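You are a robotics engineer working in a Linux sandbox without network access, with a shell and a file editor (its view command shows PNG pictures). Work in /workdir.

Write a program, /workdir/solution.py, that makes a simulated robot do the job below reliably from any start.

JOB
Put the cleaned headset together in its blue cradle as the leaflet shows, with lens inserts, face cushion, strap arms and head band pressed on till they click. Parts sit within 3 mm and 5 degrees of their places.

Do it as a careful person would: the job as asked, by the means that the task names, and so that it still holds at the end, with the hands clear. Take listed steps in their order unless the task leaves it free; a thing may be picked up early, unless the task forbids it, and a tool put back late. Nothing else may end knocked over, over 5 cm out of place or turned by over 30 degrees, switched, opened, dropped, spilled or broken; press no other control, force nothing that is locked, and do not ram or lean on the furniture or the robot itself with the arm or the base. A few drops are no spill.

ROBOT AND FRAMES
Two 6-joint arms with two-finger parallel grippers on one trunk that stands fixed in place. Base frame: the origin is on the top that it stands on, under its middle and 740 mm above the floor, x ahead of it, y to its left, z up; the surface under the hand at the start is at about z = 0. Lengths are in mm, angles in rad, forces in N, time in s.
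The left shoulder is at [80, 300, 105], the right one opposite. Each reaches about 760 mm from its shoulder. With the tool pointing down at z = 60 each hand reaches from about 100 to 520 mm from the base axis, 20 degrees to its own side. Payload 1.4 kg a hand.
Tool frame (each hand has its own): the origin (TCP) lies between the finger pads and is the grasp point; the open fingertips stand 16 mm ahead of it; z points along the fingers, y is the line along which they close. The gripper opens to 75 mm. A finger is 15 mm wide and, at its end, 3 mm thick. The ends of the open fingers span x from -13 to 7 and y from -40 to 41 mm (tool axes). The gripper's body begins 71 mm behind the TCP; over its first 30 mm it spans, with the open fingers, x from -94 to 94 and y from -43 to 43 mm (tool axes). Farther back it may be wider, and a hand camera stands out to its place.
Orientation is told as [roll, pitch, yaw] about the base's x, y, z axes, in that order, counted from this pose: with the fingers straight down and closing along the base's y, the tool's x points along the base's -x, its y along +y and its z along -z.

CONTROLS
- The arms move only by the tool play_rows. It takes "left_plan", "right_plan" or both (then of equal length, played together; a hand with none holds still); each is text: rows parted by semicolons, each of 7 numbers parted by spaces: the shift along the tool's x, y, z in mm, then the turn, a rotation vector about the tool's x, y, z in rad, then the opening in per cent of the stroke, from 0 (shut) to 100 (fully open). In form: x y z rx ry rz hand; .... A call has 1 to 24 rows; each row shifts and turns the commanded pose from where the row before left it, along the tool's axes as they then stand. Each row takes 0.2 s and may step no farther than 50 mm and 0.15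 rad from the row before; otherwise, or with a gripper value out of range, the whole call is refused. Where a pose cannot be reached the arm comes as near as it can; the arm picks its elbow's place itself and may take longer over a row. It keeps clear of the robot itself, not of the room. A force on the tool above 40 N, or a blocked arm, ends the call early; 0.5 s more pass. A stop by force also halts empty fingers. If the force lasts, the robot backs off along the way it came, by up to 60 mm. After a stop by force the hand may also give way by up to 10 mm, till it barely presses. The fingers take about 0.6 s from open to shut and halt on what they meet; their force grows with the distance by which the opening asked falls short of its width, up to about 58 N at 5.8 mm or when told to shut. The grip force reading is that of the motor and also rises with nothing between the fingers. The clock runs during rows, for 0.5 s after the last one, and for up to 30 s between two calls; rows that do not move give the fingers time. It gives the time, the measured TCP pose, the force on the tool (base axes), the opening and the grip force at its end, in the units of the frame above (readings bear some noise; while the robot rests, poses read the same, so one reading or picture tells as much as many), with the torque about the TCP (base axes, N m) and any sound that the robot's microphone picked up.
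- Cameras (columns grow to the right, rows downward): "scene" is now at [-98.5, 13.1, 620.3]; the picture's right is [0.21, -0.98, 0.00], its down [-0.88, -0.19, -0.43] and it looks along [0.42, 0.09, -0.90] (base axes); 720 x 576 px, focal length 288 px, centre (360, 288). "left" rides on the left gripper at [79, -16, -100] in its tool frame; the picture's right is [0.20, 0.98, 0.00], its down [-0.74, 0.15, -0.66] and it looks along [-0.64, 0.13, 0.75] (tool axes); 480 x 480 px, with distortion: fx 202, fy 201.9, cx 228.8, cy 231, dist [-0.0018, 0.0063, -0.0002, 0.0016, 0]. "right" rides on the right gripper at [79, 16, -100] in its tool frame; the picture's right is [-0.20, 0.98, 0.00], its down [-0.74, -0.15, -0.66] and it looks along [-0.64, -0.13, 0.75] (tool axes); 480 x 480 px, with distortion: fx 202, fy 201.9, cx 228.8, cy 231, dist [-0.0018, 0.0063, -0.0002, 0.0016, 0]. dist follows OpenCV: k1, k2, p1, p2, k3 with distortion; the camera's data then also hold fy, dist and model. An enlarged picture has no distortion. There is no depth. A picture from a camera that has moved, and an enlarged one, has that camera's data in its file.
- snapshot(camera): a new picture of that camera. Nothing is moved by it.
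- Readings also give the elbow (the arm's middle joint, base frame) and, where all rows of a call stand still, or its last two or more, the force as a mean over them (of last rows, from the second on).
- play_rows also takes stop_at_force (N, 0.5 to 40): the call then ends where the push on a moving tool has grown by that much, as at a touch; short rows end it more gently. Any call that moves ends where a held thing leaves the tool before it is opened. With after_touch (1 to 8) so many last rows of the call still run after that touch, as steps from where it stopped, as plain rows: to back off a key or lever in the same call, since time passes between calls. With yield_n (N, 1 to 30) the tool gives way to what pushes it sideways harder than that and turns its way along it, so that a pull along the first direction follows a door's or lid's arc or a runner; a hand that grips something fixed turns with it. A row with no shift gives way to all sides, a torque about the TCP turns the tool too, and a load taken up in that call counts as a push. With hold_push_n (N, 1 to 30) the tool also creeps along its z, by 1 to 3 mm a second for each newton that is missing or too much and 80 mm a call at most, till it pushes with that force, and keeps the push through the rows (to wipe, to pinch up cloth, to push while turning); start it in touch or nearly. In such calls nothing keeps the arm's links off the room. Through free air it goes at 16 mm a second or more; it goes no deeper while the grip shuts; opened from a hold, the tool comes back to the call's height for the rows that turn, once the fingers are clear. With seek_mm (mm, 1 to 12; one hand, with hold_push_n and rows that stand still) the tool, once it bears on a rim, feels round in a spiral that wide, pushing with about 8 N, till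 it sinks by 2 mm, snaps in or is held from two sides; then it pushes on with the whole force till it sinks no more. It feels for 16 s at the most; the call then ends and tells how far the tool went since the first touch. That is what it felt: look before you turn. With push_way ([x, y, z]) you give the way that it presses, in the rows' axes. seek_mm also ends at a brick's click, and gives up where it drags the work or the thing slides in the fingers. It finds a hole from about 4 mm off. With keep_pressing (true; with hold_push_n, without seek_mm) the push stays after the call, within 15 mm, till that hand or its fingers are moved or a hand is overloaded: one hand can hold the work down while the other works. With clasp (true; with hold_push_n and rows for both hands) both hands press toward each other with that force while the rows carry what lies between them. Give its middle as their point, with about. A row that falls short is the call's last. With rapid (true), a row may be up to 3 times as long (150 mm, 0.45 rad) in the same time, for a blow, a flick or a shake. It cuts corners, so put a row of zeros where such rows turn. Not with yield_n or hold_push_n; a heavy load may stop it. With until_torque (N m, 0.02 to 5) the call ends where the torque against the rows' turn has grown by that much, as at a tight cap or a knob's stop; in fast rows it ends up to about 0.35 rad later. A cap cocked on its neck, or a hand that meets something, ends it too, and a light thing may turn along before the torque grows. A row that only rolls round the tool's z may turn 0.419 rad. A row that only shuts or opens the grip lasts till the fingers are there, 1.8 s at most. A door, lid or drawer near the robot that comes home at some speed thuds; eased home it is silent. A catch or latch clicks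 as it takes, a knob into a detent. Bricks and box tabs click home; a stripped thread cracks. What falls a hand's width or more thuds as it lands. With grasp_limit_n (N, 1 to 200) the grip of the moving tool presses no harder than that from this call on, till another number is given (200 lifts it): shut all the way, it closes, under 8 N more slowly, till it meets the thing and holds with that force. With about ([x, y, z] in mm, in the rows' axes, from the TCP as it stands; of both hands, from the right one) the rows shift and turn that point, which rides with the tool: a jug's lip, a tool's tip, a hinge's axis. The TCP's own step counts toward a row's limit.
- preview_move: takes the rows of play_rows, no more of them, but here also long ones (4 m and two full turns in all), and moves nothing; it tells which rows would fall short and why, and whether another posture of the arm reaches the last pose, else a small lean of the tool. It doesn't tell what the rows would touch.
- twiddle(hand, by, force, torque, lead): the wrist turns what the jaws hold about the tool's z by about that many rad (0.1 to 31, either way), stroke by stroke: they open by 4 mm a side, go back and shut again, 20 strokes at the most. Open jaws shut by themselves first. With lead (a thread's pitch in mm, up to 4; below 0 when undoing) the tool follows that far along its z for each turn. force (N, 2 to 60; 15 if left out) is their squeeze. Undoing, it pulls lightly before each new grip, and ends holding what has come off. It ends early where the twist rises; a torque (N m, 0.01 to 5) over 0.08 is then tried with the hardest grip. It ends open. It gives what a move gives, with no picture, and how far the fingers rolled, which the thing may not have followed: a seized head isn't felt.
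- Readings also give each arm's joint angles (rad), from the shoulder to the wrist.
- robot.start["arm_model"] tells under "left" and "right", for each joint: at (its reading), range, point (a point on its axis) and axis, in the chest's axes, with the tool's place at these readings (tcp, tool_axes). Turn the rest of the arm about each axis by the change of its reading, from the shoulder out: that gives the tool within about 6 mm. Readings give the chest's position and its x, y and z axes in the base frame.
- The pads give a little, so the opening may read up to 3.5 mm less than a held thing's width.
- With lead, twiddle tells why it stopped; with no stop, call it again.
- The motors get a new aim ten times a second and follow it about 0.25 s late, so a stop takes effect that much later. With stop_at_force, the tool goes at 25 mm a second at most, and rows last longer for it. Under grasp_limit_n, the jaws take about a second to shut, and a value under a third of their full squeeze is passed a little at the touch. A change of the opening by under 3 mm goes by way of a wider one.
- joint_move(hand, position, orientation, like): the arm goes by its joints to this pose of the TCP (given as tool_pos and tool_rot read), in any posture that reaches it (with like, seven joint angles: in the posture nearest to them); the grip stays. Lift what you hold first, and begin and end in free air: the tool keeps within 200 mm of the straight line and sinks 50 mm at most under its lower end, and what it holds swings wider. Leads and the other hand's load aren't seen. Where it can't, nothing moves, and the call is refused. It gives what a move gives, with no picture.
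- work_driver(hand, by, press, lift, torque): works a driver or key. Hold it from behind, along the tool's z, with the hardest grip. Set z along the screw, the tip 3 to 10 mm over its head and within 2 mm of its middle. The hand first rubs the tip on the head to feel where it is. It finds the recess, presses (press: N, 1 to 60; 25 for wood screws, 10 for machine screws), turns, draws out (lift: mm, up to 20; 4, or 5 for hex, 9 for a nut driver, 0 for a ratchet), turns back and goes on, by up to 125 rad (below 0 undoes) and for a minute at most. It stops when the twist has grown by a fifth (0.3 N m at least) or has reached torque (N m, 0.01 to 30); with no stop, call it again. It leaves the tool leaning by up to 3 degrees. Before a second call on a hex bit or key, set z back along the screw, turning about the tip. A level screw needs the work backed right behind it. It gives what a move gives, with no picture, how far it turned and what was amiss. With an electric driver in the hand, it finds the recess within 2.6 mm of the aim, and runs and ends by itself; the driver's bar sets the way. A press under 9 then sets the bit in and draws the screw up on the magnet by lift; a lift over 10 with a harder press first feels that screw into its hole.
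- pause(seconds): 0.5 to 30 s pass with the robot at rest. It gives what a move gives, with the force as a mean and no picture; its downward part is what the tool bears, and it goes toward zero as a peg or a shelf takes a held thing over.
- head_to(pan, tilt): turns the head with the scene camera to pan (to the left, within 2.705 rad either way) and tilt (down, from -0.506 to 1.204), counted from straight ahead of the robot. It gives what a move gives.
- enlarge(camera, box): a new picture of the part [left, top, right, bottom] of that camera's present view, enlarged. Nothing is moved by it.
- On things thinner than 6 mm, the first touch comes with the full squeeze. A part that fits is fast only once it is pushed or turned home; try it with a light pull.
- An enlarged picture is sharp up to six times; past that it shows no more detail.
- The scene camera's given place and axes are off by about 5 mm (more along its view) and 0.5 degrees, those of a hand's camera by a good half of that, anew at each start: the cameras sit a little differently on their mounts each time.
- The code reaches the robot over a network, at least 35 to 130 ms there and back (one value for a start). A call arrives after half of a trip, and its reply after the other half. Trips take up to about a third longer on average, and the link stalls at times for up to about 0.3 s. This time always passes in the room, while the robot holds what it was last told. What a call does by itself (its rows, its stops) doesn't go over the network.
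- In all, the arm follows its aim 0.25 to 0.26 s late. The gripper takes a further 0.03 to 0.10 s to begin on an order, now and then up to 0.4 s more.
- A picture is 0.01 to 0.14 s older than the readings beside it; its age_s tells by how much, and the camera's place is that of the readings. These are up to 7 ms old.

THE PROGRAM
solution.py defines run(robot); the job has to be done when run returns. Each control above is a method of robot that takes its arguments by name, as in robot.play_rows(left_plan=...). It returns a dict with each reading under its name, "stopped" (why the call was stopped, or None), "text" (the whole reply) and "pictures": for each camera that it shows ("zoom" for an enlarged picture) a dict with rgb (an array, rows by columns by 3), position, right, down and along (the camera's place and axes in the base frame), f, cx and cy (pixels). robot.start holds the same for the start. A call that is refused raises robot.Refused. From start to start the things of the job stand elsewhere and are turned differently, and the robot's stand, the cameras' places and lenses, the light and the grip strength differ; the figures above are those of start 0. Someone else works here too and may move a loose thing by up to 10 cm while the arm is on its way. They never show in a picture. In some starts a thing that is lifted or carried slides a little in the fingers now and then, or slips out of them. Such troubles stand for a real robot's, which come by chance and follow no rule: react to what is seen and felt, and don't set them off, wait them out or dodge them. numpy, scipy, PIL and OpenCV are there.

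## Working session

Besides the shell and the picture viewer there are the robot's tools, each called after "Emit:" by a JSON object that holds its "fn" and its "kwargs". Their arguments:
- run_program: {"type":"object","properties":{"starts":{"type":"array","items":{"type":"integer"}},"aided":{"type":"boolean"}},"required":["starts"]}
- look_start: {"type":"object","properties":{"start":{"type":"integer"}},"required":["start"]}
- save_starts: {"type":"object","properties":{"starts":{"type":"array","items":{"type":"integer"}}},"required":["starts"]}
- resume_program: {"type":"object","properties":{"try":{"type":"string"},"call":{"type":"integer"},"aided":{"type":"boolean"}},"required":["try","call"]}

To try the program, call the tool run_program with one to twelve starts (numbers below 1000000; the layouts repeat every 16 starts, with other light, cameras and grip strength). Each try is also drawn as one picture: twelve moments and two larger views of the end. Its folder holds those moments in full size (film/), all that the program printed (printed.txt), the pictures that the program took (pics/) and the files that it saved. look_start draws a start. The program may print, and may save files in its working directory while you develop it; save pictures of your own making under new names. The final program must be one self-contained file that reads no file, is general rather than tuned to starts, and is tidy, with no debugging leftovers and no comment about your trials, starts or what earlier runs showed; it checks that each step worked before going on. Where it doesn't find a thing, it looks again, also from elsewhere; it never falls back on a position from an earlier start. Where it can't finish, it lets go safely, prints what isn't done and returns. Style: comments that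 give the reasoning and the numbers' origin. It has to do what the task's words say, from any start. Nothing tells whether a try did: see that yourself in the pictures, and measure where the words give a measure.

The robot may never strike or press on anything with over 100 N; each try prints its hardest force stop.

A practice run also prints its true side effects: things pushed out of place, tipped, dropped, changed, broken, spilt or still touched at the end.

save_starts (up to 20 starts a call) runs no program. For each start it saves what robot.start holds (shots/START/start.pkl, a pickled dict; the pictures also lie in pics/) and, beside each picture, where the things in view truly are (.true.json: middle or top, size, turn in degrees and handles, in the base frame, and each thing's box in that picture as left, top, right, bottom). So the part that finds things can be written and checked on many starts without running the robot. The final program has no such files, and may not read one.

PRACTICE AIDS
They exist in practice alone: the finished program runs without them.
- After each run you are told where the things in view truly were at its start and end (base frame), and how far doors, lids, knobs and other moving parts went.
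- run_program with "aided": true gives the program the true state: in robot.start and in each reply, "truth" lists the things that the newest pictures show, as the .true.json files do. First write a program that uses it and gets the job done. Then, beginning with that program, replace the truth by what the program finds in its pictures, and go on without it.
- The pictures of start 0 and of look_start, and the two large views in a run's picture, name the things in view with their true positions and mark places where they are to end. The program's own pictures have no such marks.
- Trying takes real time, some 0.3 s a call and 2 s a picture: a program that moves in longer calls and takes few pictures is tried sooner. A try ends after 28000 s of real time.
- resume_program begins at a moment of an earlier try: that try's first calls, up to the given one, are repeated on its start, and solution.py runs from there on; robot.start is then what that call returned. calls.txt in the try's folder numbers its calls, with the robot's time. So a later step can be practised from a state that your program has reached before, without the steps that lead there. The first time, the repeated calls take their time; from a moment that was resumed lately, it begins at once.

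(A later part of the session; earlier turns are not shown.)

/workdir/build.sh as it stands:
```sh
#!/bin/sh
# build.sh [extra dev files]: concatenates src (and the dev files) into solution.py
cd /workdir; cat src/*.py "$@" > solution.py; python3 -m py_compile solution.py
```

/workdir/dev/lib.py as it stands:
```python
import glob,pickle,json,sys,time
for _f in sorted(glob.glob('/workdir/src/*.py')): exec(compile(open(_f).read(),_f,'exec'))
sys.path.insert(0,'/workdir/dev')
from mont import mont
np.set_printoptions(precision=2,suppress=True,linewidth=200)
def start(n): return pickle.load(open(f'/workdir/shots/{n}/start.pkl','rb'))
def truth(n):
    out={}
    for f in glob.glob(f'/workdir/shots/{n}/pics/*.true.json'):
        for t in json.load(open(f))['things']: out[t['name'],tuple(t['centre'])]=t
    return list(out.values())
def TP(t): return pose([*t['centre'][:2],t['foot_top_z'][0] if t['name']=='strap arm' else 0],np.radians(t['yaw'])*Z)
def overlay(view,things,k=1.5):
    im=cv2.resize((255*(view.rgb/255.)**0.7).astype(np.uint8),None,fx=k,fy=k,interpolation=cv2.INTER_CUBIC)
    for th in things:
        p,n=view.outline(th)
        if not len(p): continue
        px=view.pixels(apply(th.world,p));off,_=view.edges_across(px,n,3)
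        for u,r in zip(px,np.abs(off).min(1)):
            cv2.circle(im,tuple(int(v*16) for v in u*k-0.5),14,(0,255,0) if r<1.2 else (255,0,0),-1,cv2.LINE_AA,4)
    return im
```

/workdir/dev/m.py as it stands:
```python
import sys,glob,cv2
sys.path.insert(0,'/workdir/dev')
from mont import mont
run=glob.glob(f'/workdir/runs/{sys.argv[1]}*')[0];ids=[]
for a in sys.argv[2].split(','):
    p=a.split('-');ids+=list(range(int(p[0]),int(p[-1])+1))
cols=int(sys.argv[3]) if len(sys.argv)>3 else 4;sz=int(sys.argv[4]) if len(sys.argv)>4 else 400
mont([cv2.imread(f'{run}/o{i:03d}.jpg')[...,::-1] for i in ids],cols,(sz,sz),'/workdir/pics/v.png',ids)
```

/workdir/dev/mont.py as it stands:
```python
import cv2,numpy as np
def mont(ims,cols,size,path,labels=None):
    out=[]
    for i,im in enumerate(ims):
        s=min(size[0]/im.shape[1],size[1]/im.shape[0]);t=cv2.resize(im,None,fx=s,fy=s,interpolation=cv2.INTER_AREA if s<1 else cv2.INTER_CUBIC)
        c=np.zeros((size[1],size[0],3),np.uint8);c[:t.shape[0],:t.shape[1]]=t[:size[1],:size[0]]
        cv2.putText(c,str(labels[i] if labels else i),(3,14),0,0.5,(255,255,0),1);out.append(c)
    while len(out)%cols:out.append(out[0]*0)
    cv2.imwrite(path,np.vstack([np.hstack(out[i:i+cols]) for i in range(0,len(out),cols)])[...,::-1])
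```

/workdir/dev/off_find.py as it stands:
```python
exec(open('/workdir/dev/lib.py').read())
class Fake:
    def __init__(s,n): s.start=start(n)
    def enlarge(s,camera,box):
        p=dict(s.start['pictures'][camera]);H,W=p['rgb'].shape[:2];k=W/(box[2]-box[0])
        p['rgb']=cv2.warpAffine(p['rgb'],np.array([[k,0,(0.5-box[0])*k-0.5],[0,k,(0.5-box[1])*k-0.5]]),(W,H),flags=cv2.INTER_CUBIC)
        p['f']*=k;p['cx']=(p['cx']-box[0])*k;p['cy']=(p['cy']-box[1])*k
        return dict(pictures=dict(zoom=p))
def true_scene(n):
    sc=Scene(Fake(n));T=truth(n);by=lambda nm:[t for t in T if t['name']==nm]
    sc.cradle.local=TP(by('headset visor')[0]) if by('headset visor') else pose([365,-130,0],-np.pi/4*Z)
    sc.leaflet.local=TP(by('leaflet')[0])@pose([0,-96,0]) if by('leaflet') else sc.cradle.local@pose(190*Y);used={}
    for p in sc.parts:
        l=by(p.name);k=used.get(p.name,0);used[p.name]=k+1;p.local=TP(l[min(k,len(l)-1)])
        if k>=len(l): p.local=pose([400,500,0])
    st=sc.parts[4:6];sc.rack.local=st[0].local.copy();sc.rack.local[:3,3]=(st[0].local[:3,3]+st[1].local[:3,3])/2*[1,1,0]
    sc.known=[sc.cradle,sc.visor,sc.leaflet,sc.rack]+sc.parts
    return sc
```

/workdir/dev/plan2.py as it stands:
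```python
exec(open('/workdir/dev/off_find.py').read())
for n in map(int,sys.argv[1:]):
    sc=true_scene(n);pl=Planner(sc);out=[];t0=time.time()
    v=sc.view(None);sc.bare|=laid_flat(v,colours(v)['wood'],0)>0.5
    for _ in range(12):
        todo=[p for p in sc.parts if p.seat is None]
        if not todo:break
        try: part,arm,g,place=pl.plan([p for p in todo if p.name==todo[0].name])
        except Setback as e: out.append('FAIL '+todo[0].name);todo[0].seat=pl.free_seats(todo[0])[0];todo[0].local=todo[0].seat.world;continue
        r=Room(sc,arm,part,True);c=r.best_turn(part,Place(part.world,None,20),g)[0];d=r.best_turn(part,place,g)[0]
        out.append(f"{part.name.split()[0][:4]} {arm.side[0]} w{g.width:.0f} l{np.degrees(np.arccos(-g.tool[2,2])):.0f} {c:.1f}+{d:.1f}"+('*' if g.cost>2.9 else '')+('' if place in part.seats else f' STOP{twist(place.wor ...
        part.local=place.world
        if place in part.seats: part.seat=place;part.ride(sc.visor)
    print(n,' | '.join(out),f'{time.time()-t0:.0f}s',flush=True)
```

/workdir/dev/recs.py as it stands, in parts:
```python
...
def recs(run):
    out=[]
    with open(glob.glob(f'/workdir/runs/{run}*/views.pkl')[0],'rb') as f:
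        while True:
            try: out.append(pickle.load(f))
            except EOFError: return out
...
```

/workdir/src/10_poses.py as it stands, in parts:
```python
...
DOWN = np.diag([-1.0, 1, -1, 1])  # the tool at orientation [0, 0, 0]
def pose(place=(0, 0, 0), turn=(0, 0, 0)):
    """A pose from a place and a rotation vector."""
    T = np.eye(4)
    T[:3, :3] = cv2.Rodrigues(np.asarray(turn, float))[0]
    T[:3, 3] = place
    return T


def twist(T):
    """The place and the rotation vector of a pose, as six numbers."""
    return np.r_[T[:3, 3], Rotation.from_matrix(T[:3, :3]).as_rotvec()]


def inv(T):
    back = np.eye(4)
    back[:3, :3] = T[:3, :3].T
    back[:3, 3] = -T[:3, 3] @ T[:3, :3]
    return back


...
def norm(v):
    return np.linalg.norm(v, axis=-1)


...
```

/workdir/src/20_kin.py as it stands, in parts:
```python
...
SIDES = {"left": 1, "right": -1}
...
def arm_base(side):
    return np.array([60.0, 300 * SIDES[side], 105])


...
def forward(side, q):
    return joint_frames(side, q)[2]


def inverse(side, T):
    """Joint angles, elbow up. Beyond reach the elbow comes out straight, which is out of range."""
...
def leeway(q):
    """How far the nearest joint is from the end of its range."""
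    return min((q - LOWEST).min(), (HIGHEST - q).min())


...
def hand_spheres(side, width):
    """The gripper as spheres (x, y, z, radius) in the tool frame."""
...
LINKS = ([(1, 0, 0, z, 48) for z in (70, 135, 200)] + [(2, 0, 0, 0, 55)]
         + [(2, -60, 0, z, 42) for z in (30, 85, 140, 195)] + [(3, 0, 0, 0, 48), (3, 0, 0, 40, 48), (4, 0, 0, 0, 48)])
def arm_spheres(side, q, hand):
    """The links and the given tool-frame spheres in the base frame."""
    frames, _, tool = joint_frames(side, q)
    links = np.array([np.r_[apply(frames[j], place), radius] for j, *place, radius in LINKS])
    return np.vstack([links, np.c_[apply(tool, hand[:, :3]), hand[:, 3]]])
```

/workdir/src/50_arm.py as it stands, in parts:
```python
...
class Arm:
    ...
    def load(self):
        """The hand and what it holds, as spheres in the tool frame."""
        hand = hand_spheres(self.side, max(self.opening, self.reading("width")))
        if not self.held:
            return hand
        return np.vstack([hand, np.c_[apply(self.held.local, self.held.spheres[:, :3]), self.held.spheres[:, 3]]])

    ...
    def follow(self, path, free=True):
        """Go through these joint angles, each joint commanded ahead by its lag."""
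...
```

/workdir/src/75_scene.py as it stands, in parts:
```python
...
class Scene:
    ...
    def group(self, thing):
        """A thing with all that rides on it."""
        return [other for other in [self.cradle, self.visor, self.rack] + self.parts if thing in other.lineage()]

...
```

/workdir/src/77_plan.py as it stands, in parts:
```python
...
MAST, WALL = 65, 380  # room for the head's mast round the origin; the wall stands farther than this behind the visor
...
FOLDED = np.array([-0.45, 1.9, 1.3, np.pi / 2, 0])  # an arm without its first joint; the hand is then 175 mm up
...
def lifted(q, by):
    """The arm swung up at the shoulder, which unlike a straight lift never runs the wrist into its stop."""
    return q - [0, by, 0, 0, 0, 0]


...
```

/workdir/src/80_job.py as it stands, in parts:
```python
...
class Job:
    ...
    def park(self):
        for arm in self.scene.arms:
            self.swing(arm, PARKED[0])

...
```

```bash
cd /workdir && cat > /tmp/a.py <<'E'
exec(open('/workdir/dev/recs.py').read())
for n in range(16,34):
    R=recs(('015' if n<22 else '016')+f'_start{n}')
    out=[]
    for s in SIDES:
        L=np.array([r['arms'][s]['cmd']-r['arms'][s]['motors'] for r in R if r['tag']=='sight' and r['views'][0]['cam']==s+'cam'])*1000
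        out.append(' '.join('%3d/%2d'%(a,b) for a,b in zip(*np.percentile(L,[7,93],axis=0))) if len(L)>3 else '')
    print(n,' | '.join(out))
E
python /tmp/a.py
```

```text
16  -4/11 -29/24 -29/18 -19/22 -20/13 -10/21 |  -2/10 -18/18 -33/14 -21/22 -10/20  -4/14
17  -4/ 7 -30/26 -29/18 -25/25 -16/18 -17/15 |  -5/16 -28/20 -26/22 -22/24 -15/22 -10/18
18  -8/ 6 -30/23 -26/20 -24/22 -17/12 -21/11 |  -6/11 -23/22 -27/21 -18/21 -17/20 -12/17
19 -10/ 7  -9/25 -28/15 -24/20 -16/16 -19/14 |  -7/12 -22/28 -25/22 -29/16 -19/16 -12/18
20  -6/ 7 -29/23 -24/23 -22/18 -20/17 -14/19 |  -8/10 -35/13 -22/25 -27/16 -24/20 -10/10
21  -7/ 9 -29/24 -26/19 -22/21 -15/13 -12/13 |   0/ 8 -11/19 -24/17 -29/27 -16/17 -14/13
22  -5/12 -19/23 -22/23 -32/23 -21/23 -11/16 |  -4/ 5 -21/18 -27/16 -24/23 -19/15 -14/14
23  | -10/13 -18/37 -43/10 -32/33 -15/18 -17/19
24  -9/ 7 -13/24 -28/16 -21/24 -18/16 -16/17 |  -9/ 6 -30/20 -28/16 -23/22 -18/15 -18/15
25 -14/31 -14/62 -29/26 -34/20 -11/52 -16/43 | 
26  -7/10 -26/28 -28/18 -21/19 -14/18 -13/21 |  -8/ 6 -18/23 -32/15 -27/24 -19/20 -11/13
27  -8/ 6 -20/29 -28/10 -16/20 -20/17 -17/12 |  -7/13 -18/18 -25/24 -32/18 -18/16 -11/18
28 -10/ 8 -34/24 -37/16 -22/31 -20/14 -17/14 |  -5/10 -23/17 -23/22 -31/21 -16/16 -17/14
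29  -7/ 7 -23/20 -22/20 -22/13 -17/16 -16/13 |  -3/ 5 -28/23 -22/14 -24/16 -21/12 -15/11
30  -9/ 6 -30/24 -22/20 -23/20 -19/15 -15/18 |  -4/15 -16/32 -33/15 -21/28 -16/23 -11/18
31  -8/10 -19/23 -29/15 -15/23 -21/17 -11/14 |  -8/ 7 -21/26 -32/16 -26/20 -16/14 -15/11
32  -6/ 8 -24/34 -51/12 -19/33 -20/14 -16/19 |  -8/ 6 -29/26 -23/14 -36/31 -19/19 -14/11
33 -12/ 5 -23/23 -27/16 -30/25 -23/17 -19/18 |  -6/10 -25/26 -29/14 -19/22 -20/20 -12/12
```

```bash
cd /workdir && grep -n -v -E 'play_rows|enlarge' runs/016_start25/calls.txt | head; grep -n -E '>>text|fell short|^==' runs/016_start25/log.txt | cut -c1-330 | head -16; cat > /tmp/a.py <<'E'
exec(open('/workdir/dev/recs.py').read())
R=recs('016_start25');s='left'
for r in R:
    if r['tag']=='sight' and r['n']<110 and r['n']%3==0: print(r['n'],((r['arms'][s]['cmd']-r['arms'][s]['motors'])*1000).round().astype(int),r['local'][s][:3,3].round())
E
python /tmp/a.py
```

```text
161:161 306.9 s joint_move
163:163 308.5 s joint_move
175:175 325.7 s joint_move
177:177 327.5 s joint_move
192:192 348.3 s joint_move
35:== lens insert [172.8 148.5 110.5] left w 46 lean 0 seat [321.  287.4  53.1 -90. ] t 119.2 real 107
50:== lens insert [173.4 147.7   0.9] left w 46 lean 0 seat [321.  287.4  53.1 -90. ] t 166.8 real 154
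78:== lens insert [171.5 151.4 153.7] left w 46 lean 0 seat [320.7 223.4  53.1 -89.9] t 256.7 real 272
94:== lens insert [156.9 394.  -46.9] left w 46 lean 15 seat [320.7 223.4  53.1 -89.9] t 298.5 real 304
96:left arm: a row fell short
103:== lens insert [154.6 394.   87.3] left w 46 lean 15 seat [320.7 223.4  53.1 -89.9] t 314.0 real 321
105:left arm: a row fell short
112:== lens insert [152.8 394.  116.9] left w 46 lean 0 seat [320.7 223.4  53.1 -89.9] t 334.6 real 342
115:left arm: a row fell short
122:== lens insert [151.1 394.6 101.7] left w 46 lean 15 seat [320.7 223.4  53.1 -89.9] t 357.3 real 365
148:== spacer frame [ 296.4  556.6 -134.6] left w 7.7 lean 0 seat [316.7 255.4  53.  -89.8] t 424.7 real 440
177:== face cushion [415.5 -94.1 -25.8] left w 12.6 lean 30 seat [316.7 255.5  63.  -90.1] t 507.1 real 530
185:== face cushion [ 461.9 -131.3  -27.3] left w 12.6 lean 30 seat [316.7 255.5  63.  -90.1] t 528.5 real 547
209:== strap arm [265.5  40.5 -93.9] left w 6 lean 20 seat [316.6 347.   22.9 -90.1] t 605.9 real 613
230:== strap arm [269.3  94.4 -93.4] left w 6 lean 20 seat [316.3 164.   22.9 -90.2] t 678.1 real 677
250:== head band [ 203.2 -152.9 -114.8] left w 61.8 lean 28 seat [316.4 255.5 121.5 -90.1] t 744.9 real 733
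15 [ 11   3  11 -10  14  16] [254. 330. 194.]
33 [-14  14 -21  19 -14 -19] [173. 151.  43.]
36 [-13  20 -29  21  11 -15] [321. 281. 111.]
42 [ -4 -13  14 -20  -7  13] [322. 287.  71.]
57 [ -5  -2  11 -26  16  11] [197. 395.  98.]
63 [-10   7  14 -20 -15  18] [176. 410.  67.]
69 [ -4  -7  14 -21  -9  17] [165. 405.  96.]
78 [  0   4  18 -22  34  37] [152. 392.  25.]
81 [ 18  10  13 -34  42  42] [323. 227.  90.]
84 [  7   9   6 -16  44  41] [322. 227.  84.]
93 [-12  -4  27 -27  36   1] [325. 530.  41.]
96 [18 14 19 10 20 40] [351. 253. 122.]
102 [ 6  7  0  6 19 35] [355. 255.  92.]
```

```bash
cd /workdir && sed -n '157,166p;172,179p;189,194p' runs/016_start25/calls.txt | paste -sd'|'; sed -n '94,125p' runs/016_start25/log.txt | cut -c1-300; grep -rh "short by" runs/*/printed.txt runs/*/log.txt | cut -c1-400 | head -3
```

```text
157 298.5 s play_rows|158 304.6 s play_rows|159 304.8 s enlarge|160 306.1 s play_rows|161 306.9 s joint_move|162 307.7 s play_rows|163 308.5 s joint_move|164 314.0 s play_rows|165 314.1 s enlarge|166 314.5 s enlarge|172 323.4 s play_rows|173 323.6 s enlarge|174 324.9 s play_rows|175 325.7 s joint_move|176 326.7 s play_rows|177 327.5 s joint_move|178 333.0 s play_rows|179 334.6 s play_rows|189 346.3 s play_rows|190 346.4 s enlarge|191 347.5 s play_rows|192 348.3 s joint_move|193 350.3 s play_rows|194 355.9 s play_rows
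== lens insert [156.9 394.  -46.9] left w 46 lean 15 seat [320.7 223.4  53.1 -89.9] t 298.5 real 304
  sight [57]  1 ins97 | [  2.  -26.6   7.3   0.8  -0.4  -0.9] 
left arm: a row fell short
  confirm [58] head head band [95] [ 203.  -152.7   -0.3 -114.8] from guess 0
  confirm [59] head strap arm [93] [269.   96.4   8.  -93.8] from guess 0
  confirm [60] head strap arm [90] [265.6  40.5   8.  -93.8] from guess 0
  confirm [61] head face cushion [95] [415.4 -94.    0.1 -25.8] from guess 0
  confirm [62] head spacer frame [92] [ 296.4  556.6    0.  -134.6] from guess 0
  confirm lens insert hidden [154.6 394. ]
== lens insert [154.6 394.   87.3] left w 46 lean 15 seat [320.7 223.4  53.1 -89.9] t 314.0 real 321
  sight [63]  1 ins97 | [ 11.2 -20.6  -5.    1.6   0.4  -0.3] 
left arm: a row fell short
  confirm [64] head head band [94] [ 203.1 -152.7   -0.3 -114.8] from guess 0
  confirm [65] head strap arm [94] [269.   96.4   8.  -93.8] from guess 0
  confirm [66] head strap arm [90] [265.5  40.5   8.  -93.8] from guess 0
  confirm [67] head face cushion [95] [415.4 -94.    0.1 -25.8] from guess 0
  confirm [68] head spacer frame [91] [ 296.4  556.6    0.  -134.6] from guess 0
  confirm lens insert hidden [152.8 394. ]
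== lens insert [152.8 394.  116.9] left w 46 lean 0 seat [320.7 223.4  53.1 -89.9] t 334.6 real 342
  sight [69]  1 ins98 | [ 3.7 -2.1  1.2  0.  -0.8  0.2] 
  sight [70]  1 ins89 | [ 0.1 -2.  -3.8  0.7  0.7 -0.3] 
left arm: a row fell short
  confirm [71] head head band [95] [ 203.1 -152.7   -0.3 -114.8] from guess 0
  confirm [72] head strap arm [95] [269.   96.4   8.  -93.8] from guess 0
  confirm [73] head strap arm [91] [265.5  40.5   8.  -93.9] from guess 0
  confirm [74] head face cushion [94] [415.4 -94.    0.1 -25.8] from guess 0
  confirm [75] head spacer frame [91] [ 296.4  556.6    0.  -134.6] from guess 0
  confirm lens insert hidden [151.1 394.6]
== lens insert [151.1 394.6 101.7] left w 46 lean 15 seat [320.7 223.4  53.1 -89.9] t 357.3 real 365
  sight [76]  1 ins100 | [-12.7   9.1  -5.8   0.2  -1.1   0. ] 
  sight [77]  1 ins79 | [-0.3  0.9  0.5 -0.2 -0.2 -0.1] 
  sight [78]  1 ins72 | [ 0.6 -0.6 -2.2 -0.1 -0.3 -0. ] 
0.4071071147918701 {'stopped': None, 'text': 'left hand would fall short: row 1 (row 1: joint 4 at its end (1 is at the shoulder); short by 172.0 mm and 0.0 rad; no clear posture reaches the last pose from here)', 'left hand would fall short': 'row 1 (row 1: joint 4 at its end (1 is at the shoulder); short by 172.0 mm and 0.0 rad; no clear posture reaches the last pose from here)', 'pictures': {}}
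left hand would fall short: row 1 (row 1: joint 4 at its end (1 is at the shoulder); short by 861.0 mm and 0.0 rad; no clear posture reaches the last pose from here)
left hand would fall short: row 1 (row 1: joint 4 at its end (1 is at the shoulder); short by 754.0 mm and 0.0 rad; no clear posture reaches the last pose from here)
```

View /workdir/runs/016_start25/film/06_266s.png

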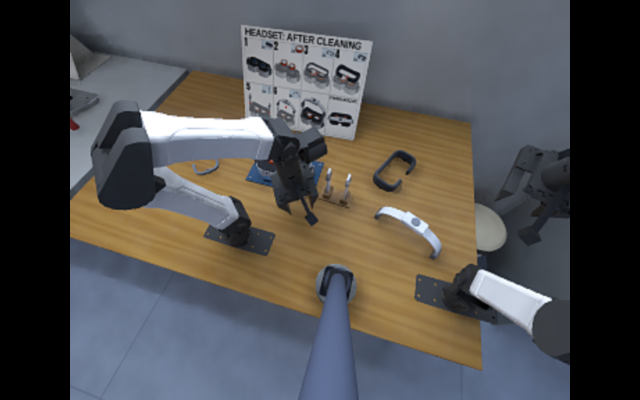

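View /workdir/shots/13/pics/000_scene.png

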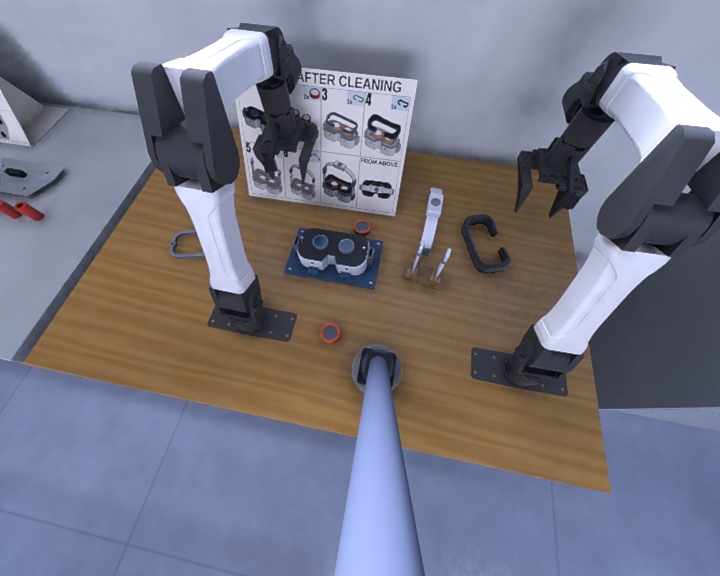

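```bash
cd /workdir && cat > dev/exp5.py <<'E'
import pickle
def run(robot):
    job=Job(robot);sc=job.scene
    for arm in sc.arms:
        up=lifted(arm.q,0.3)
        arm.follow(np.vstack([np.linspace(arm.q,up,5)[1:],np.linspace(up,np.r_[up[0],FOLDED],10)[1:]]))
    job.park()
    rng=np.random.default_rng(0);out=[]
    for arm in sc.arms:
        n=0
        while n<(220 if arm.side=='left' else 60):
            mast=n%3==2
            c=np.zeros(3) if mast else arm_base(arm.side)*[1,1,0]
            a=rng.uniform(-1.3,1.3) if mast else rng.uniform(-1.7,1.7);z=rng.choice([15,40,90,150]);lean=rng.choice([0,0,15,30,45]);yaw=rng.uniform(-np.pi,np.pi)
            d=np.array([np.cos(a),np.sin(a),0])
            Ts=[pose(c+r*d+z*Z,yaw*Z)@DOWN@pose(turn=-np.radians(lean)*Y) for r in np.linspace(260,70,20)]
            qs=[inverse(arm.side,T) for T in Ts]
            k=0
            while k<20 and leeway(qs[k])>0.03 and (k==0 or np.abs(qs[k]-qs[k-1]).max()<0.3): k+=1
            if k<12: continue
            q0=inverse(arm.side,arm.command)
            path=[forward(arm.side,q) for q in np.linspace(q0,qs[0],5)[1:-1]]+Ts[:k]
            T=arm.command;rows=[]
            for G in path:
                rows.append(' '.join('%.4f'%v for v in twist(inv(T)@G))+' 80');T=G
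            try: text=robot.preview_move(**{arm.side+'_plan':';'.join(rows)})['text']
            except robot.Refused as e: text='refused '+str(e)
            out.append((arm.side,mast,qs[:k],text));n+=1
    pickle.dump(out,open('probe.pkl','wb'))
    for o in out[:6]: print(o[3][:300])
E
./build.sh dev/exp5.py
```

```text
(no output)
```

Emit:
{"fn": "run_program", "kwargs": {"starts": [1]}}

```text
start 1: the program ran to its end; ended at 31 s after 284 calls; force stops 0; side effects: none; picture: runs/017_start1/film.png
truly, at the start (base frame, mm): spacer frame middle [411.0, 316.0, 5.0], turned 29.0 degrees; lens insert middle [162.0, 84.0, 7.0], turned -31.0 degrees; strap arm middle [229.0, -105.0, 68.0], turned -96.0 degrees; lens insert middle [453.0, 78.0, 7.0], turned -104.0 degrees; strap arm middle [223.0, -161.0, 68.0], turned -96.0 degrees; face cushion middle [363.0, -153.0, 16.0], turned 176.0 degrees; head band middle [365.0, -351.0, 46.0], turned -16.0 degrees; slotted block middle [226.0, -133.0, 15.0], turned -96.0 degrees; headset visor middle [310.0, 50.0, 39.0], turned -90.0 degrees; leaflet middle [619.0, 50.0, 133.0], turned -90.0 degrees
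truly, at the end (base frame, mm): spacer frame middle [411.0, 316.0, 5.0], turned 29.0 degrees; lens insert middle [162.0, 84.0, 7.0], turned -31.0 degrees; strap arm middle [229.0, -105.0, 68.0], turned -96.0 degrees; lens insert middle [453.0, 78.0, 7.0], turned -104.0 degrees; strap arm middle [223.0, -161.0, 68.0], turned -96.0 degrees; face cushion middle [363.0, -153.0, 16.0], turned 176.0 degrees; head band middle [365.0, -351.0, 46.0], turned -16.0 degrees; slotted block middle [226.0, -133.0, 15.0], turned -96.0 degrees; headset visor middle [310.0, 50.0, 39.0], turned -90.0 degrees
left hand would fall short: row 22 (row 22: the arm would meet the robot's body; short by 5.0 mm and 0.0 rad; no clear posture reaches the last pose from here; it does with the tool turned by [-0.07, 0.244, 0.0] rad about the base axes)
left hand would fall short: row 23 (row 23: the arm would meet the robot's body; short by 9.0 mm and 0.0 rad; no clear posture reaches the last pose from here; it does with the tool turned by [-0.157, 0.209, 0.0] rad about the base axes)
left hand would fall short: row 20, 21, 22, 23 (row 20: the arm would meet the robot's body; short by 13.0 mm and 0.0 rad; no clear posture reaches the last pose from here)
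left hand would fall short: row 16, 17, 18, 19, 20, 21, 22, 23 (row 16: the arm would meet the robot's body; short by 10.0 mm and 0.0 rad; no clear posture reaches the last pose from here)
left hand would fall short: row 19, 20, 21, 22, 23 (row 19: the arm would meet the robot's body; short by 4.0 mm and 0.0 rad; no clear posture reaches the last pose from here)
every row is in reach
```

```bash
cd /workdir && cat > /tmp/a.py <<'E'
exec(open('/workdir/dev/lib.py').read())
import re,collections
P=pickle.load(open('runs/017_start1/probe.pkl','rb'));why=collections.Counter();D=[]
for side,mast,qs,text in P:
    m=re.search(r'\(row (\d+): ([^;]*); short by ([\d.]+)',text)
    why[mast,m.group(2) if m else text[:30]]+=1
    if m and int(m.group(1))>4 and 'meet' in m.group(2):
        k=int(m.group(1))-4;t=min(float(m.group(3))/10,1);D.append((side,mast,qs[k]+(qs[k-1]-qs[k])*t,1))
    elif not m: D.append((side,mast,qs[-1],0))
print(why)
pickle.dump(D,open('/tmp/D.pkl','wb'))
for mast in (False,True):
  for hit in (1,0):
    G=[]
    for side,m,q,h in D:
        if m!=mast or h!=hit: continue
        S=arm_spheres(side,q,hand_spheres(side,60))
        if mast: g=norm(S[:,:2])-MAST-S[:,3]
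        else: g=(norm(S[:,:3]-arm_base(side)+30*Z)-75-S[:,3]);g[:len(LINKS)]=999
        G.append((g.min(),g.argmin(),S[g.argmin(),2],forward(side,q)[2,3]))
    G=np.array(G);print('mast' if mast else 'foot','hit' if hit else 'free',len(G),np.percentile(G[:,0],[0,10,30,50,70,90,100]).round())
    if hit: print(G[np.argsort(-G[:,0])[:8]].round().tolist())
E
python /tmp/a.py
```

```text
Counter({(False, "the arm would meet the robot's body"): 143, (True, "the arm would meet the robot's body"): 67, (False, 'every row is in reach'): 44, (True, 'every row is in reach'): 25, (True, 'the arm would meet the other arm'): 1})
foot hit 134 [-25.  -9.  -3.   4.   9.  30.  42.]
[[42.0, 66.0, 59.0, 15.0], [35.0, 66.0, 75.0, 15.0], [34.0, 22.0, 140.0, 150.0], [34.0, 18.0, 140.0, 150.0], [32.0, 18.0, 140.0, 150.0], [32.0, 66.0, 93.0, 40.0], [32.0, 66.0, 100.0, 40.0], [31.0, 66.0, 84.0, 40.0]]
foot free 44 [-13.   9.  35.  48.  51.  57.  61.]
mast hit 47 [-63. -57. -40. -28. -20.  -8.  86.]
[[86.0, 63.0, 131.0, 40.0], [56.0, 81.0, 123.0, 15.0], [47.0, 63.0, 93.0, 15.0], [4.0, 3.0, 236.0, 40.0], [-8.0, 66.0, 59.0, 15.0], [-8.0, 70.0, 59.0, 15.0], [-11.0, 66.0, 75.0, 15.0], [-11.0, 66.0, 75.0, 15.0]]
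mast free 25 [-78. -67. -52. -49. -40.  -4.  10.]
```

```bash
cd /workdir && cat > /tmp/a.py <<'E'
exec(open('/workdir/dev/lib.py').read())
from scipy.optimize import minimize
D=pickle.load(open('/tmp/D.pkl','rb'));nl=len(LINKS)
S=np.array([arm_spheres(s,q,hand_spheres(s,60)) for s,m,q,h in D]);B=np.array([arm_base(s) for s,m,q,h in D]);H=np.array([h for *_,h in D],bool);M=np.array([m for s,m,q,h in D])
def gaps(p,parts=False):
    R,top,U,Rm,tilt=p
    c=S[:,nl:,:3]-B[:,None]*[1,1,0];r=S[:,nl:,3]
    foot=(norm(np.dstack([c[...,0],c[...,1],np.maximum(c[...,2]-top,0)]))-R-r).min(1)
    up=(norm(S[:,nl:,None,:3]-S[:,None,:3,:3]).min(2)-U-r).min(1)
    mast=(norm(S[...,:2]+tilt*S[...,2:3]*[1,0])-Rm-S[...,3]).min(1)
    return np.array([foot,up,mast]) if parts else np.minimum.reduce([foot,up,mast])
def cost(p):
    g=gaps(p);return (np.abs(g[H])**1.5).sum()+(np.maximum(-g[~H],0)**1.5).sum()
best=min((minimize(cost,p0,method='Nelder-Mead',options=dict(maxfev=900)) for p0 in ([90,100,60,40,0.1],[80,130,40,30,0.0],[70,150,70,20,0.2])),key=lambda r:r.fun)
p=best.x;g=gaps(p);print(p,np.percentile(g[H],[0,5,25,50,75,95,100]),np.percentile(g[~H],[0,10,50]))
w=gaps(p,True).argmin(0)
for k in range(3): print(k,(H&(w==k)).sum(),np.percentile(g[H&(w==k)],[0,10,50,90,100]) if (H&(w==k)).any() else '')
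for i in np.argsort(-g*H)[:8]: print(D[i][0],D[i][1],D[i][2],forward(D[i][0],D[i][2])[:3,3].round(),gaps(p,True)[:,i].round())
E
python /tmp/a.py
```

```text
[77.11 77.15 32.25 68.5   0.41] [-41.26 -20.16  -6.58   0.22   6.87  25.    92.27] [-27.36  -1.44  25.18]
0 128 [-41.26 -13.42  -0.05  22.73  39.17]
1 9 [-3.63 -2.95 -2.09  5.03  5.38]
2 44 [-24.54 -16.25   1.24   8.41  92.27]
right True [ 1.37  1.05  0.57  1.33  1.39 -0.73] [164. 201.  40.] [327. 194.  92.]
right False [-0.96 -0.36  2.64  0.77  2.35  1.45] [  85. -485.   15.] [ 39. 104. 168.]
right False [ 1.08 -0.28  2.51  0.91  1.57  1.15] [ 100. -140.   15.] [ 33. 104.  45.]
right False [-1.26 -0.33  2.45  1.16  2.08  1.84] [  65. -460.   40.] [ 30.  87. 177.]
left False [-1.25 -0.35  2.45  1.04  1.57 -1.17] [ 70. 459.  40.] [ 29.  92. 173.]
left False [ 0.95 -0.28  2.49  1.13  0.8  -1.85] [ 76. 131.  40.] [29. 89. 63.]
left False [-1.27 -0.38  2.55  0.9   1.82  1.32] [109. 457.  15.] [ 29. 103. 167.]
left False [-1.17 -0.31  2.51  1.02  1.82  1.86] [125. 454.  15.] [ 28.  92. 181.]
```

```bash
cd /workdir && cat > /tmp/a.py <<'E'
exec(open('/workdir/dev/lib.py').read())
from scipy.optimize import differential_evolution
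D=pickle.load(open('/tmp/D.pkl','rb'));nl=len(LINKS)
S=np.array([arm_spheres(s,q,hand_spheres(s,60)) for s,m,q,h in D]);B=np.array([arm_base(s) for s,m,q,h in D]);H=np.array([h for *_,h in D],bool);M=np.array([m for s,m,q,h in D])
UP=(norm(S[:,nl:,None,:3]-S[:,None,:3,:3]).min(2)-S[:,nl:,3]).min(1)
def gaps(p,parts=False):
    a,b,top,R,x0,U,Rm,tilt,r2,top2=p
    c=np.abs(S[:,nl:,:3]*1.0);c[...,1]-=300;c[...,0]=S[:,nl:,0]-x0;r=S[:,nl:,3]
    foot=(norm(np.maximum(np.abs(c)-[a,b,top],0))-R-r).min(1)
    c=S[:,nl:,:3]-B[:,None]*[1,1,0]
    post=(norm(np.dstack([c[...,0],c[...,1],np.maximum(c[...,2]-top2,0)]))-r2-r).min(1)
    mast=(norm(S[...,:2]+tilt*S[...,2:3]*[1,0])-Rm-S[...,3]).min(1)
    G=np.array([foot,post,UP-U,mast])
    return G if parts else G.min(0)
def cost(p):
    g=gaps(p);return (np.abs(g[H])**1.3).sum()+(np.maximum(-g[~H],0)**1.3).sum()
p=differential_evolution(cost,[(0,60),(0,130),(0,140),(10,70),(20,80),(20,60),(20,90),(0,0.5),(30,90),(50,160)],maxiter=60,popsize=8,seed=0,polish=False).x
g=gaps(p);print(p,np.percentile(g[H],[0,5,25,50,75,95,100]),np.percentile(g[~H],[0,10,50]))
w=gaps(p,True).argmin(0)
for k in range(4): print(k,(H&(w==k)).sum(),np.percentile(g[H&(w==k)],[0,10,50,90,100]) if (H&(w==k)).any() else '')
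for i in np.argsort(-g*H)[:6]: print(D[i][0],D[i][1],D[i][2],forward(D[i][0],D[i][2])[:3,3].round(),gaps(p,True)[:,i].round())
E
python /tmp/a.py
```

```text
[ 0.4  74.18 39.65 45.16 67.13 32.58 70.99  0.48 67.2  92.85] [-31.35 -15.37  -3.96   1.1    6.17  10.67  14.45] [-25.35   2.24  30.21]
0 50 [-17.    -9.26   0.16   3.69  14.45]
1 81 [-31.35 -11.71   1.56  10.25  12.87]
2 8 [-3.95 -3.36 -2.46  4.75  5.06]
3 42 [-23.61 -10.77   3.72   9.93  13.57]
right True [ 1.37  1.05  0.57  1.33  1.39 -0.73] [164. 201.  40.] [ 14. 336. 194. 105.]
left True [ 1.41  0.01  2.45 -0.1   1.52 -0.05] [114. -59.  15.] [ 84. 136. 196.  14.]
left False [ 0.42 -0.54  2.53  1.07  1.32 -1.24] [186. 243.  40.] [ 34.  13.  77. 185.]
right False [ 0.95 -0.56  2.34  1.47  1.33 -2.01] [ 132. -199.   90.] [ 17.  12.  40. 132.]
left False [ 0.3  -0.59  2.38  1.35  1.57  1.25] [155. 227.  90.] [ 24.  11.  50. 166.]
left False [ 0.42 -0.54  2.53  1.09  1.32 -1.35] [184. 244.  40.] [ 30.  11.  76. 184.]
```

```bash
cd /workdir && grep -n -E '^==|^[a-zA-Z]|held' runs/016_start29/log.txt | cut -c1-150; grep -n 'strap arm\|block' runs/016_start29/log.txt | head -24 | cut -c1-150;  python dev/plan2.py 13 12 | cut -c1-400
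```

```text
1:zoom keys ['stopped', 'text', '1.01 times; it has an f, cx and cy of its own', 'pictures']
51:== lens insert [ 66.7 109.4 -35.9] left w 46 lean 0 seat [268.6 177.1  53.  -90.1] t 119.2 real 141
56: held 44.4 off plan [ 0.3  0.4  0.1  0.1 -0.2  0. ]
73:== lens insert [365.2  93.3 -30.9] left w 46 lean 0 seat [268.5 113.1  53.1 -90.1] t 195.3 real 245
78: held 44.0 off plan [-1.2 -1.3  1.7  0.3 -0.4 -0.8]
92:== spacer frame [239.  495.5 104.4] left w 7.7 lean 0 seat [264.5 145.1  53.  -90.1] t 246.8 real 298
96: held 6.8 off plan [-0.4 -0.3 -0.6 -0.2  0.1  0. ]
112:== face cushion [ 372.5 -227.5   19.9] right w 12.6 lean 0 STOP [ 360. -220.    0.  -90.] t 309.5 real 371
114:the face cushion is not seen where it should be
123:== face cushion [ 312.8 -192.    16.1] right w 12.6 lean 0 STOP [ 360. -220.    0.  -90.] t 324.9 real 402
127: held 12.8 off plan [ 0.4 -0.7  0.2  0.   0.2  0.1]
133:== face cushion [ 362.1 -216.8  -89.1] right w 12.6 lean 30 seat [264.6 145.1  63.  -90.2] t 372.1 real 439
137: held 11.0 off plan [-0.5  0.3  0.2 -0.1  0.  -0.1]
173:== strap arm [278.6 -90.1  33.9] left w 6 lean 28 seat [264.3  53.5  23.1 -90.1] t 470.6 real 560
175:the strap arm is not seen where it should be
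204:== strap arm [ 300.1 -125.4  -17.1] left w 6 lean 36 seat [264.7 236.5  22.8 -90.1] t 530.1 real 616
206:the strap arm is not seen where it should be
249:== strap arm [ 284.3 -191.    51.3] left w 6 lean 36 seat [264.7 236.5  22.8 -90.1] t 602.5 real 697
251:the strap arm is not seen where it should be
260:== strap arm [ 249.5 -109.8  146.6] left w 6 lean 44 seat [264.7 236.5  22.8 -90.1] t 626.5 real 720
262:the strap arm is not seen where it should be
288:== strap arm [ 314.8 -152.8 -124.4] left w 6 lean 44 seat [264.7 236.5  22.8 -90.1] t 688.6 real 773
290:the strap arm is not seen where it should be
299:== strap arm [ 249.5 -109.8  112.8] right w 22 lean 52 seat [264.7 236.5  22.8 -90.1] t 710.6 real 795
303: held 20.0 off plan [ 0.3 -0.7 -0.1  0.2 -0.2  0.6]
4: look_round head for ['cradle', 'head band', 'strap arm', 'strap arm', 'face cushion', 'spacer frame', 'lens insert', 'lens insert']
8:  confirm [6] head strap arm [93, 93, 31, 32, 30, 28] [ 249.4 -109.8    8.    79. ] from guess 3
9:  confirm [7] head strap arm [37, 16, 25, 17, 22, 35] [ -8.   36.    8.  -72.7] from guess 0
10:  confirm [8] head strap arm [36, 4, 1, 7, 0, 12] [ -4.   -4.    8.  -96.6] from guess 0
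11:  confirm [9] head strap arm [59, 47, 25, 33, 31, 45] [248.  -52.    8.   71.8] from guess 0
12:  confirm [10] head strap arm [26, 0, 4, 9, 4, 30] [48.   0.   8.  23.9] from guess 0
17:  confirm [15] head slotted block [34, 87] [254.7 -82.2   0.   79.2] from guess 56
18: look_round head for ['strap arm']
19:  confirm [16] head strap arm [35, 17, 27, 18, 24, 35] [ -8.   36.    8.  -72.7] from guess 0
20:  confirm [17] head strap arm [15, 11, 1, 4, 8, 0] [-4.  -4.   8.  71.8] from guess 0
21:  confirm [18] head strap arm [25, 0, 2, 6, 4, 28] [48.   0.   8.  23.9] from guess 0
22:  confirm [19] head strap arm [0, 1, 5, 5, 1, 1] [ 192.  -436.     8.    47.9] from guess 0
23: look_round head for ['strap arm']
24:  confirm [20] head strap arm [28, 16, 19, 18, 15, 26] [ -4.   40.    8.  -72.7] from guess 0
25:  confirm [21] head strap arm [4, 16, 0, 4, 8, 1] [-16.   -4.    8.   71.8] from guess 0
26:  confirm [22] head strap arm [20, 14, 0, 8, 6, 26] [48.   4.   8.  23.9] from guess 0
27:  confirm [23] head strap arm [0, 0, 2, 1, 3, 2] [ 172.  -396.     8.    47.9] from guess 0
28: look_round head for ['strap arm']
29:  confirm [24] head strap arm [36, 16, 20, 20, 21, 38] [-12.   36.    8.  -72.7] from guess 0
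30:  confirm [25] head strap arm [38, 0, 9, 10, 3, 0] [ 0.  -4.   8.  95.8] from guess 0
31:  confirm [26] head strap arm [8, 19, 3, 17, 4, 5] [-40.   -4.    8.   71.8] from guess 0
32:  confirm [27] head strap arm [18, 20, 14, 13, 9, 12] [404.  400.    8.  -48.7] from guess 0
33: look_round head for ['strap arm']
34:  confirm [28] head strap arm [26, 11, 21, 12, 23, 31] [ -4.   40.    8.  -72.7] from guess 0
13 lens l w46 l0 0.8+0.7 | lens l w46 l0 0.8+0.7 | spac l w8 l0 0.1+0.1 | face r w13 l0 0.2+0.2 STOP[ 360. -220.    0.] | face r w13 l30 0.3+0.0 | stra l w6 l28 0.4+0.0 | stra l w6 l28 0.0+0.0 | head r w34 l44 0.0+0.0 16s
12 lens r w46 l0 1.4+0.7 | lens l w46 l0 0.8+1.2 | spac l w8 l0 0.1+0.1 STOP[360. 275.   0.] | spac l w8 l15 0.2+0.2 | face r w13 l0 1.0+0.9* | stra r w6 l36 0.0+0.0 | stra r w6 l20 0.0+0.0 | head l w34 l44 0.3+0.0 15s
```

```bash
cd /workdir && for r in runs/015_* runs/016_*; do echo "$(basename $r) $(grep -m3 'slotted block' $r/log.txt | sed -E 's/.*block (\[[0-9, ]*\]).*/\1/' | paste -sd' ') | $(grep -m12 'strap arm \[.*,' $r/log.txt | sed -E 's/.*arm (\[[0-9, ]*\]).*/\1/' | python -c "
import sys
print([max(eval(l)) for l in sys.stdin if l.startswith('[')])")"; done; python dev/m.py 016_start29 6,9,15 3 480
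```

```text
015_start16 [83] | [77, 43, 93]
015_start17 [86] | [94, 82]
015_start18 [87] | [86, 93]
015_start19 [93] | [50, 77, 48, 86]
015_start20 [90] | [94, 94]
015_start21 [84] | [38, 77, 41, 81]
016_start22 [92] | [42, 95, 41, 94]
016_start23 [82] | [54, 22, 41, 79, 51, 88]
016_start24 [91] | [95, 95]
016_start25 [88] | [36, 82, 34, 87]
016_start26 [90] | [85, 84]
016_start27 [89] | [78, 78]
016_start28 [36, 91]   confirm slotted block hidden [ 402.  -278.5] [90] | [80, 50, 1, 18, 34, 48, 0, 18, 38, 0, 34, 38]
016_start29 [34, 87] [12] [34, 87] | [93, 37, 36, 59, 30, 35, 15, 28, 5, 28, 16, 26]
016_start30 [89] | [77, 75]
016_start31 [87] | [87, 79]
016_start32 [84] | [95, 32, 82]
016_start33 [79] | [93, 89]
```

View /workdir/pics/v.png

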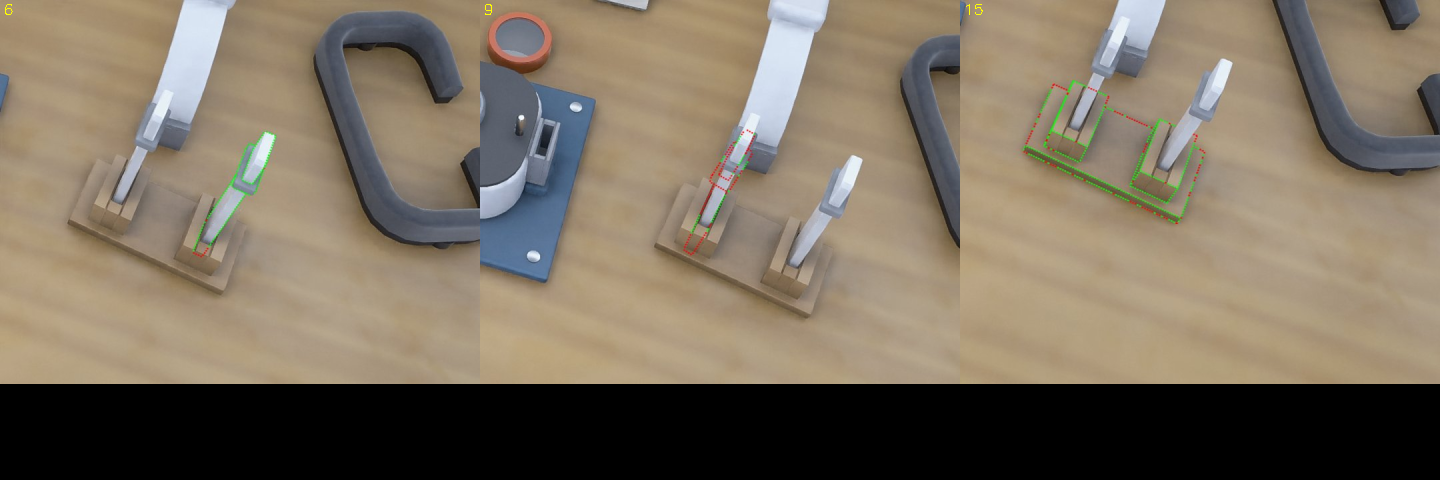

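```bash
cd /workdir && cp -r src /tmp/src_bak3
cat > /tmp/a.py <<'E'
exec(open('/workdir/dev/lib.py').read())
D=pickle.load(open('/tmp/D.pkl','rb'));nl=len(LINKS)
S=np.array([arm_spheres(s,q,hand_spheres(s,60)) for s,m,q,h in D]);H=np.array([h for *_,h in D],bool);M=np.array([m for s,m,q,h in D])
FEET = [(65, s * 300 + y, z, r) for s in (-1,1) for y, z, r in ((-74, 30, 54), (-37, 30, 54), (37, 30, 54), (74, 30, 54), (0, 50, 72), (0, 95, 72))]
for rf,rm in ((75,52),(80,56),(70,45)):
    MASTS = [(-z/3, 0, z, rf if z < 60 else rm) for z in range(10, 500, 40)]
    B=np.array(FEET+MASTS,float);g=norm(S[:,:,None,:3]-B[:,:3])-B[:,3]-S[:,:,None,3];g[:,:nl,:len(FEET)]=999;g=g.min((1,2))
    for m in (0,1): print(rf,rm,m,np.percentile(g[H&(M==m)],[0,5,25,50,75,95,100]).round(),np.percentile(g[~H&(M==m)],[0,10,50]).round())
E
python /tmp/a.py
```

```text
75 52 0 [-38. -21. -10.  -4.  -0.   4.  22.] [-14.   2.  39.]
75 52 1 [-37. -26. -12.  -8.  -5.  -1.   1.] [-14.  -8.  13.]
80 56 0 [-38. -21. -10.  -4.  -0.   4.  22.] [-14.   2.  39.]
80 56 1 [-42. -27. -17. -13.  -9.  -5.  -3.] [-18. -13.   9.]
70 45 0 [-38. -21. -10.  -4.  -0.   4.  22.] [-14.   2.  39.]
70 45 1 [-32. -24.  -7.  -4.   1.   5.   8.] [-7. -3. 20.]
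```

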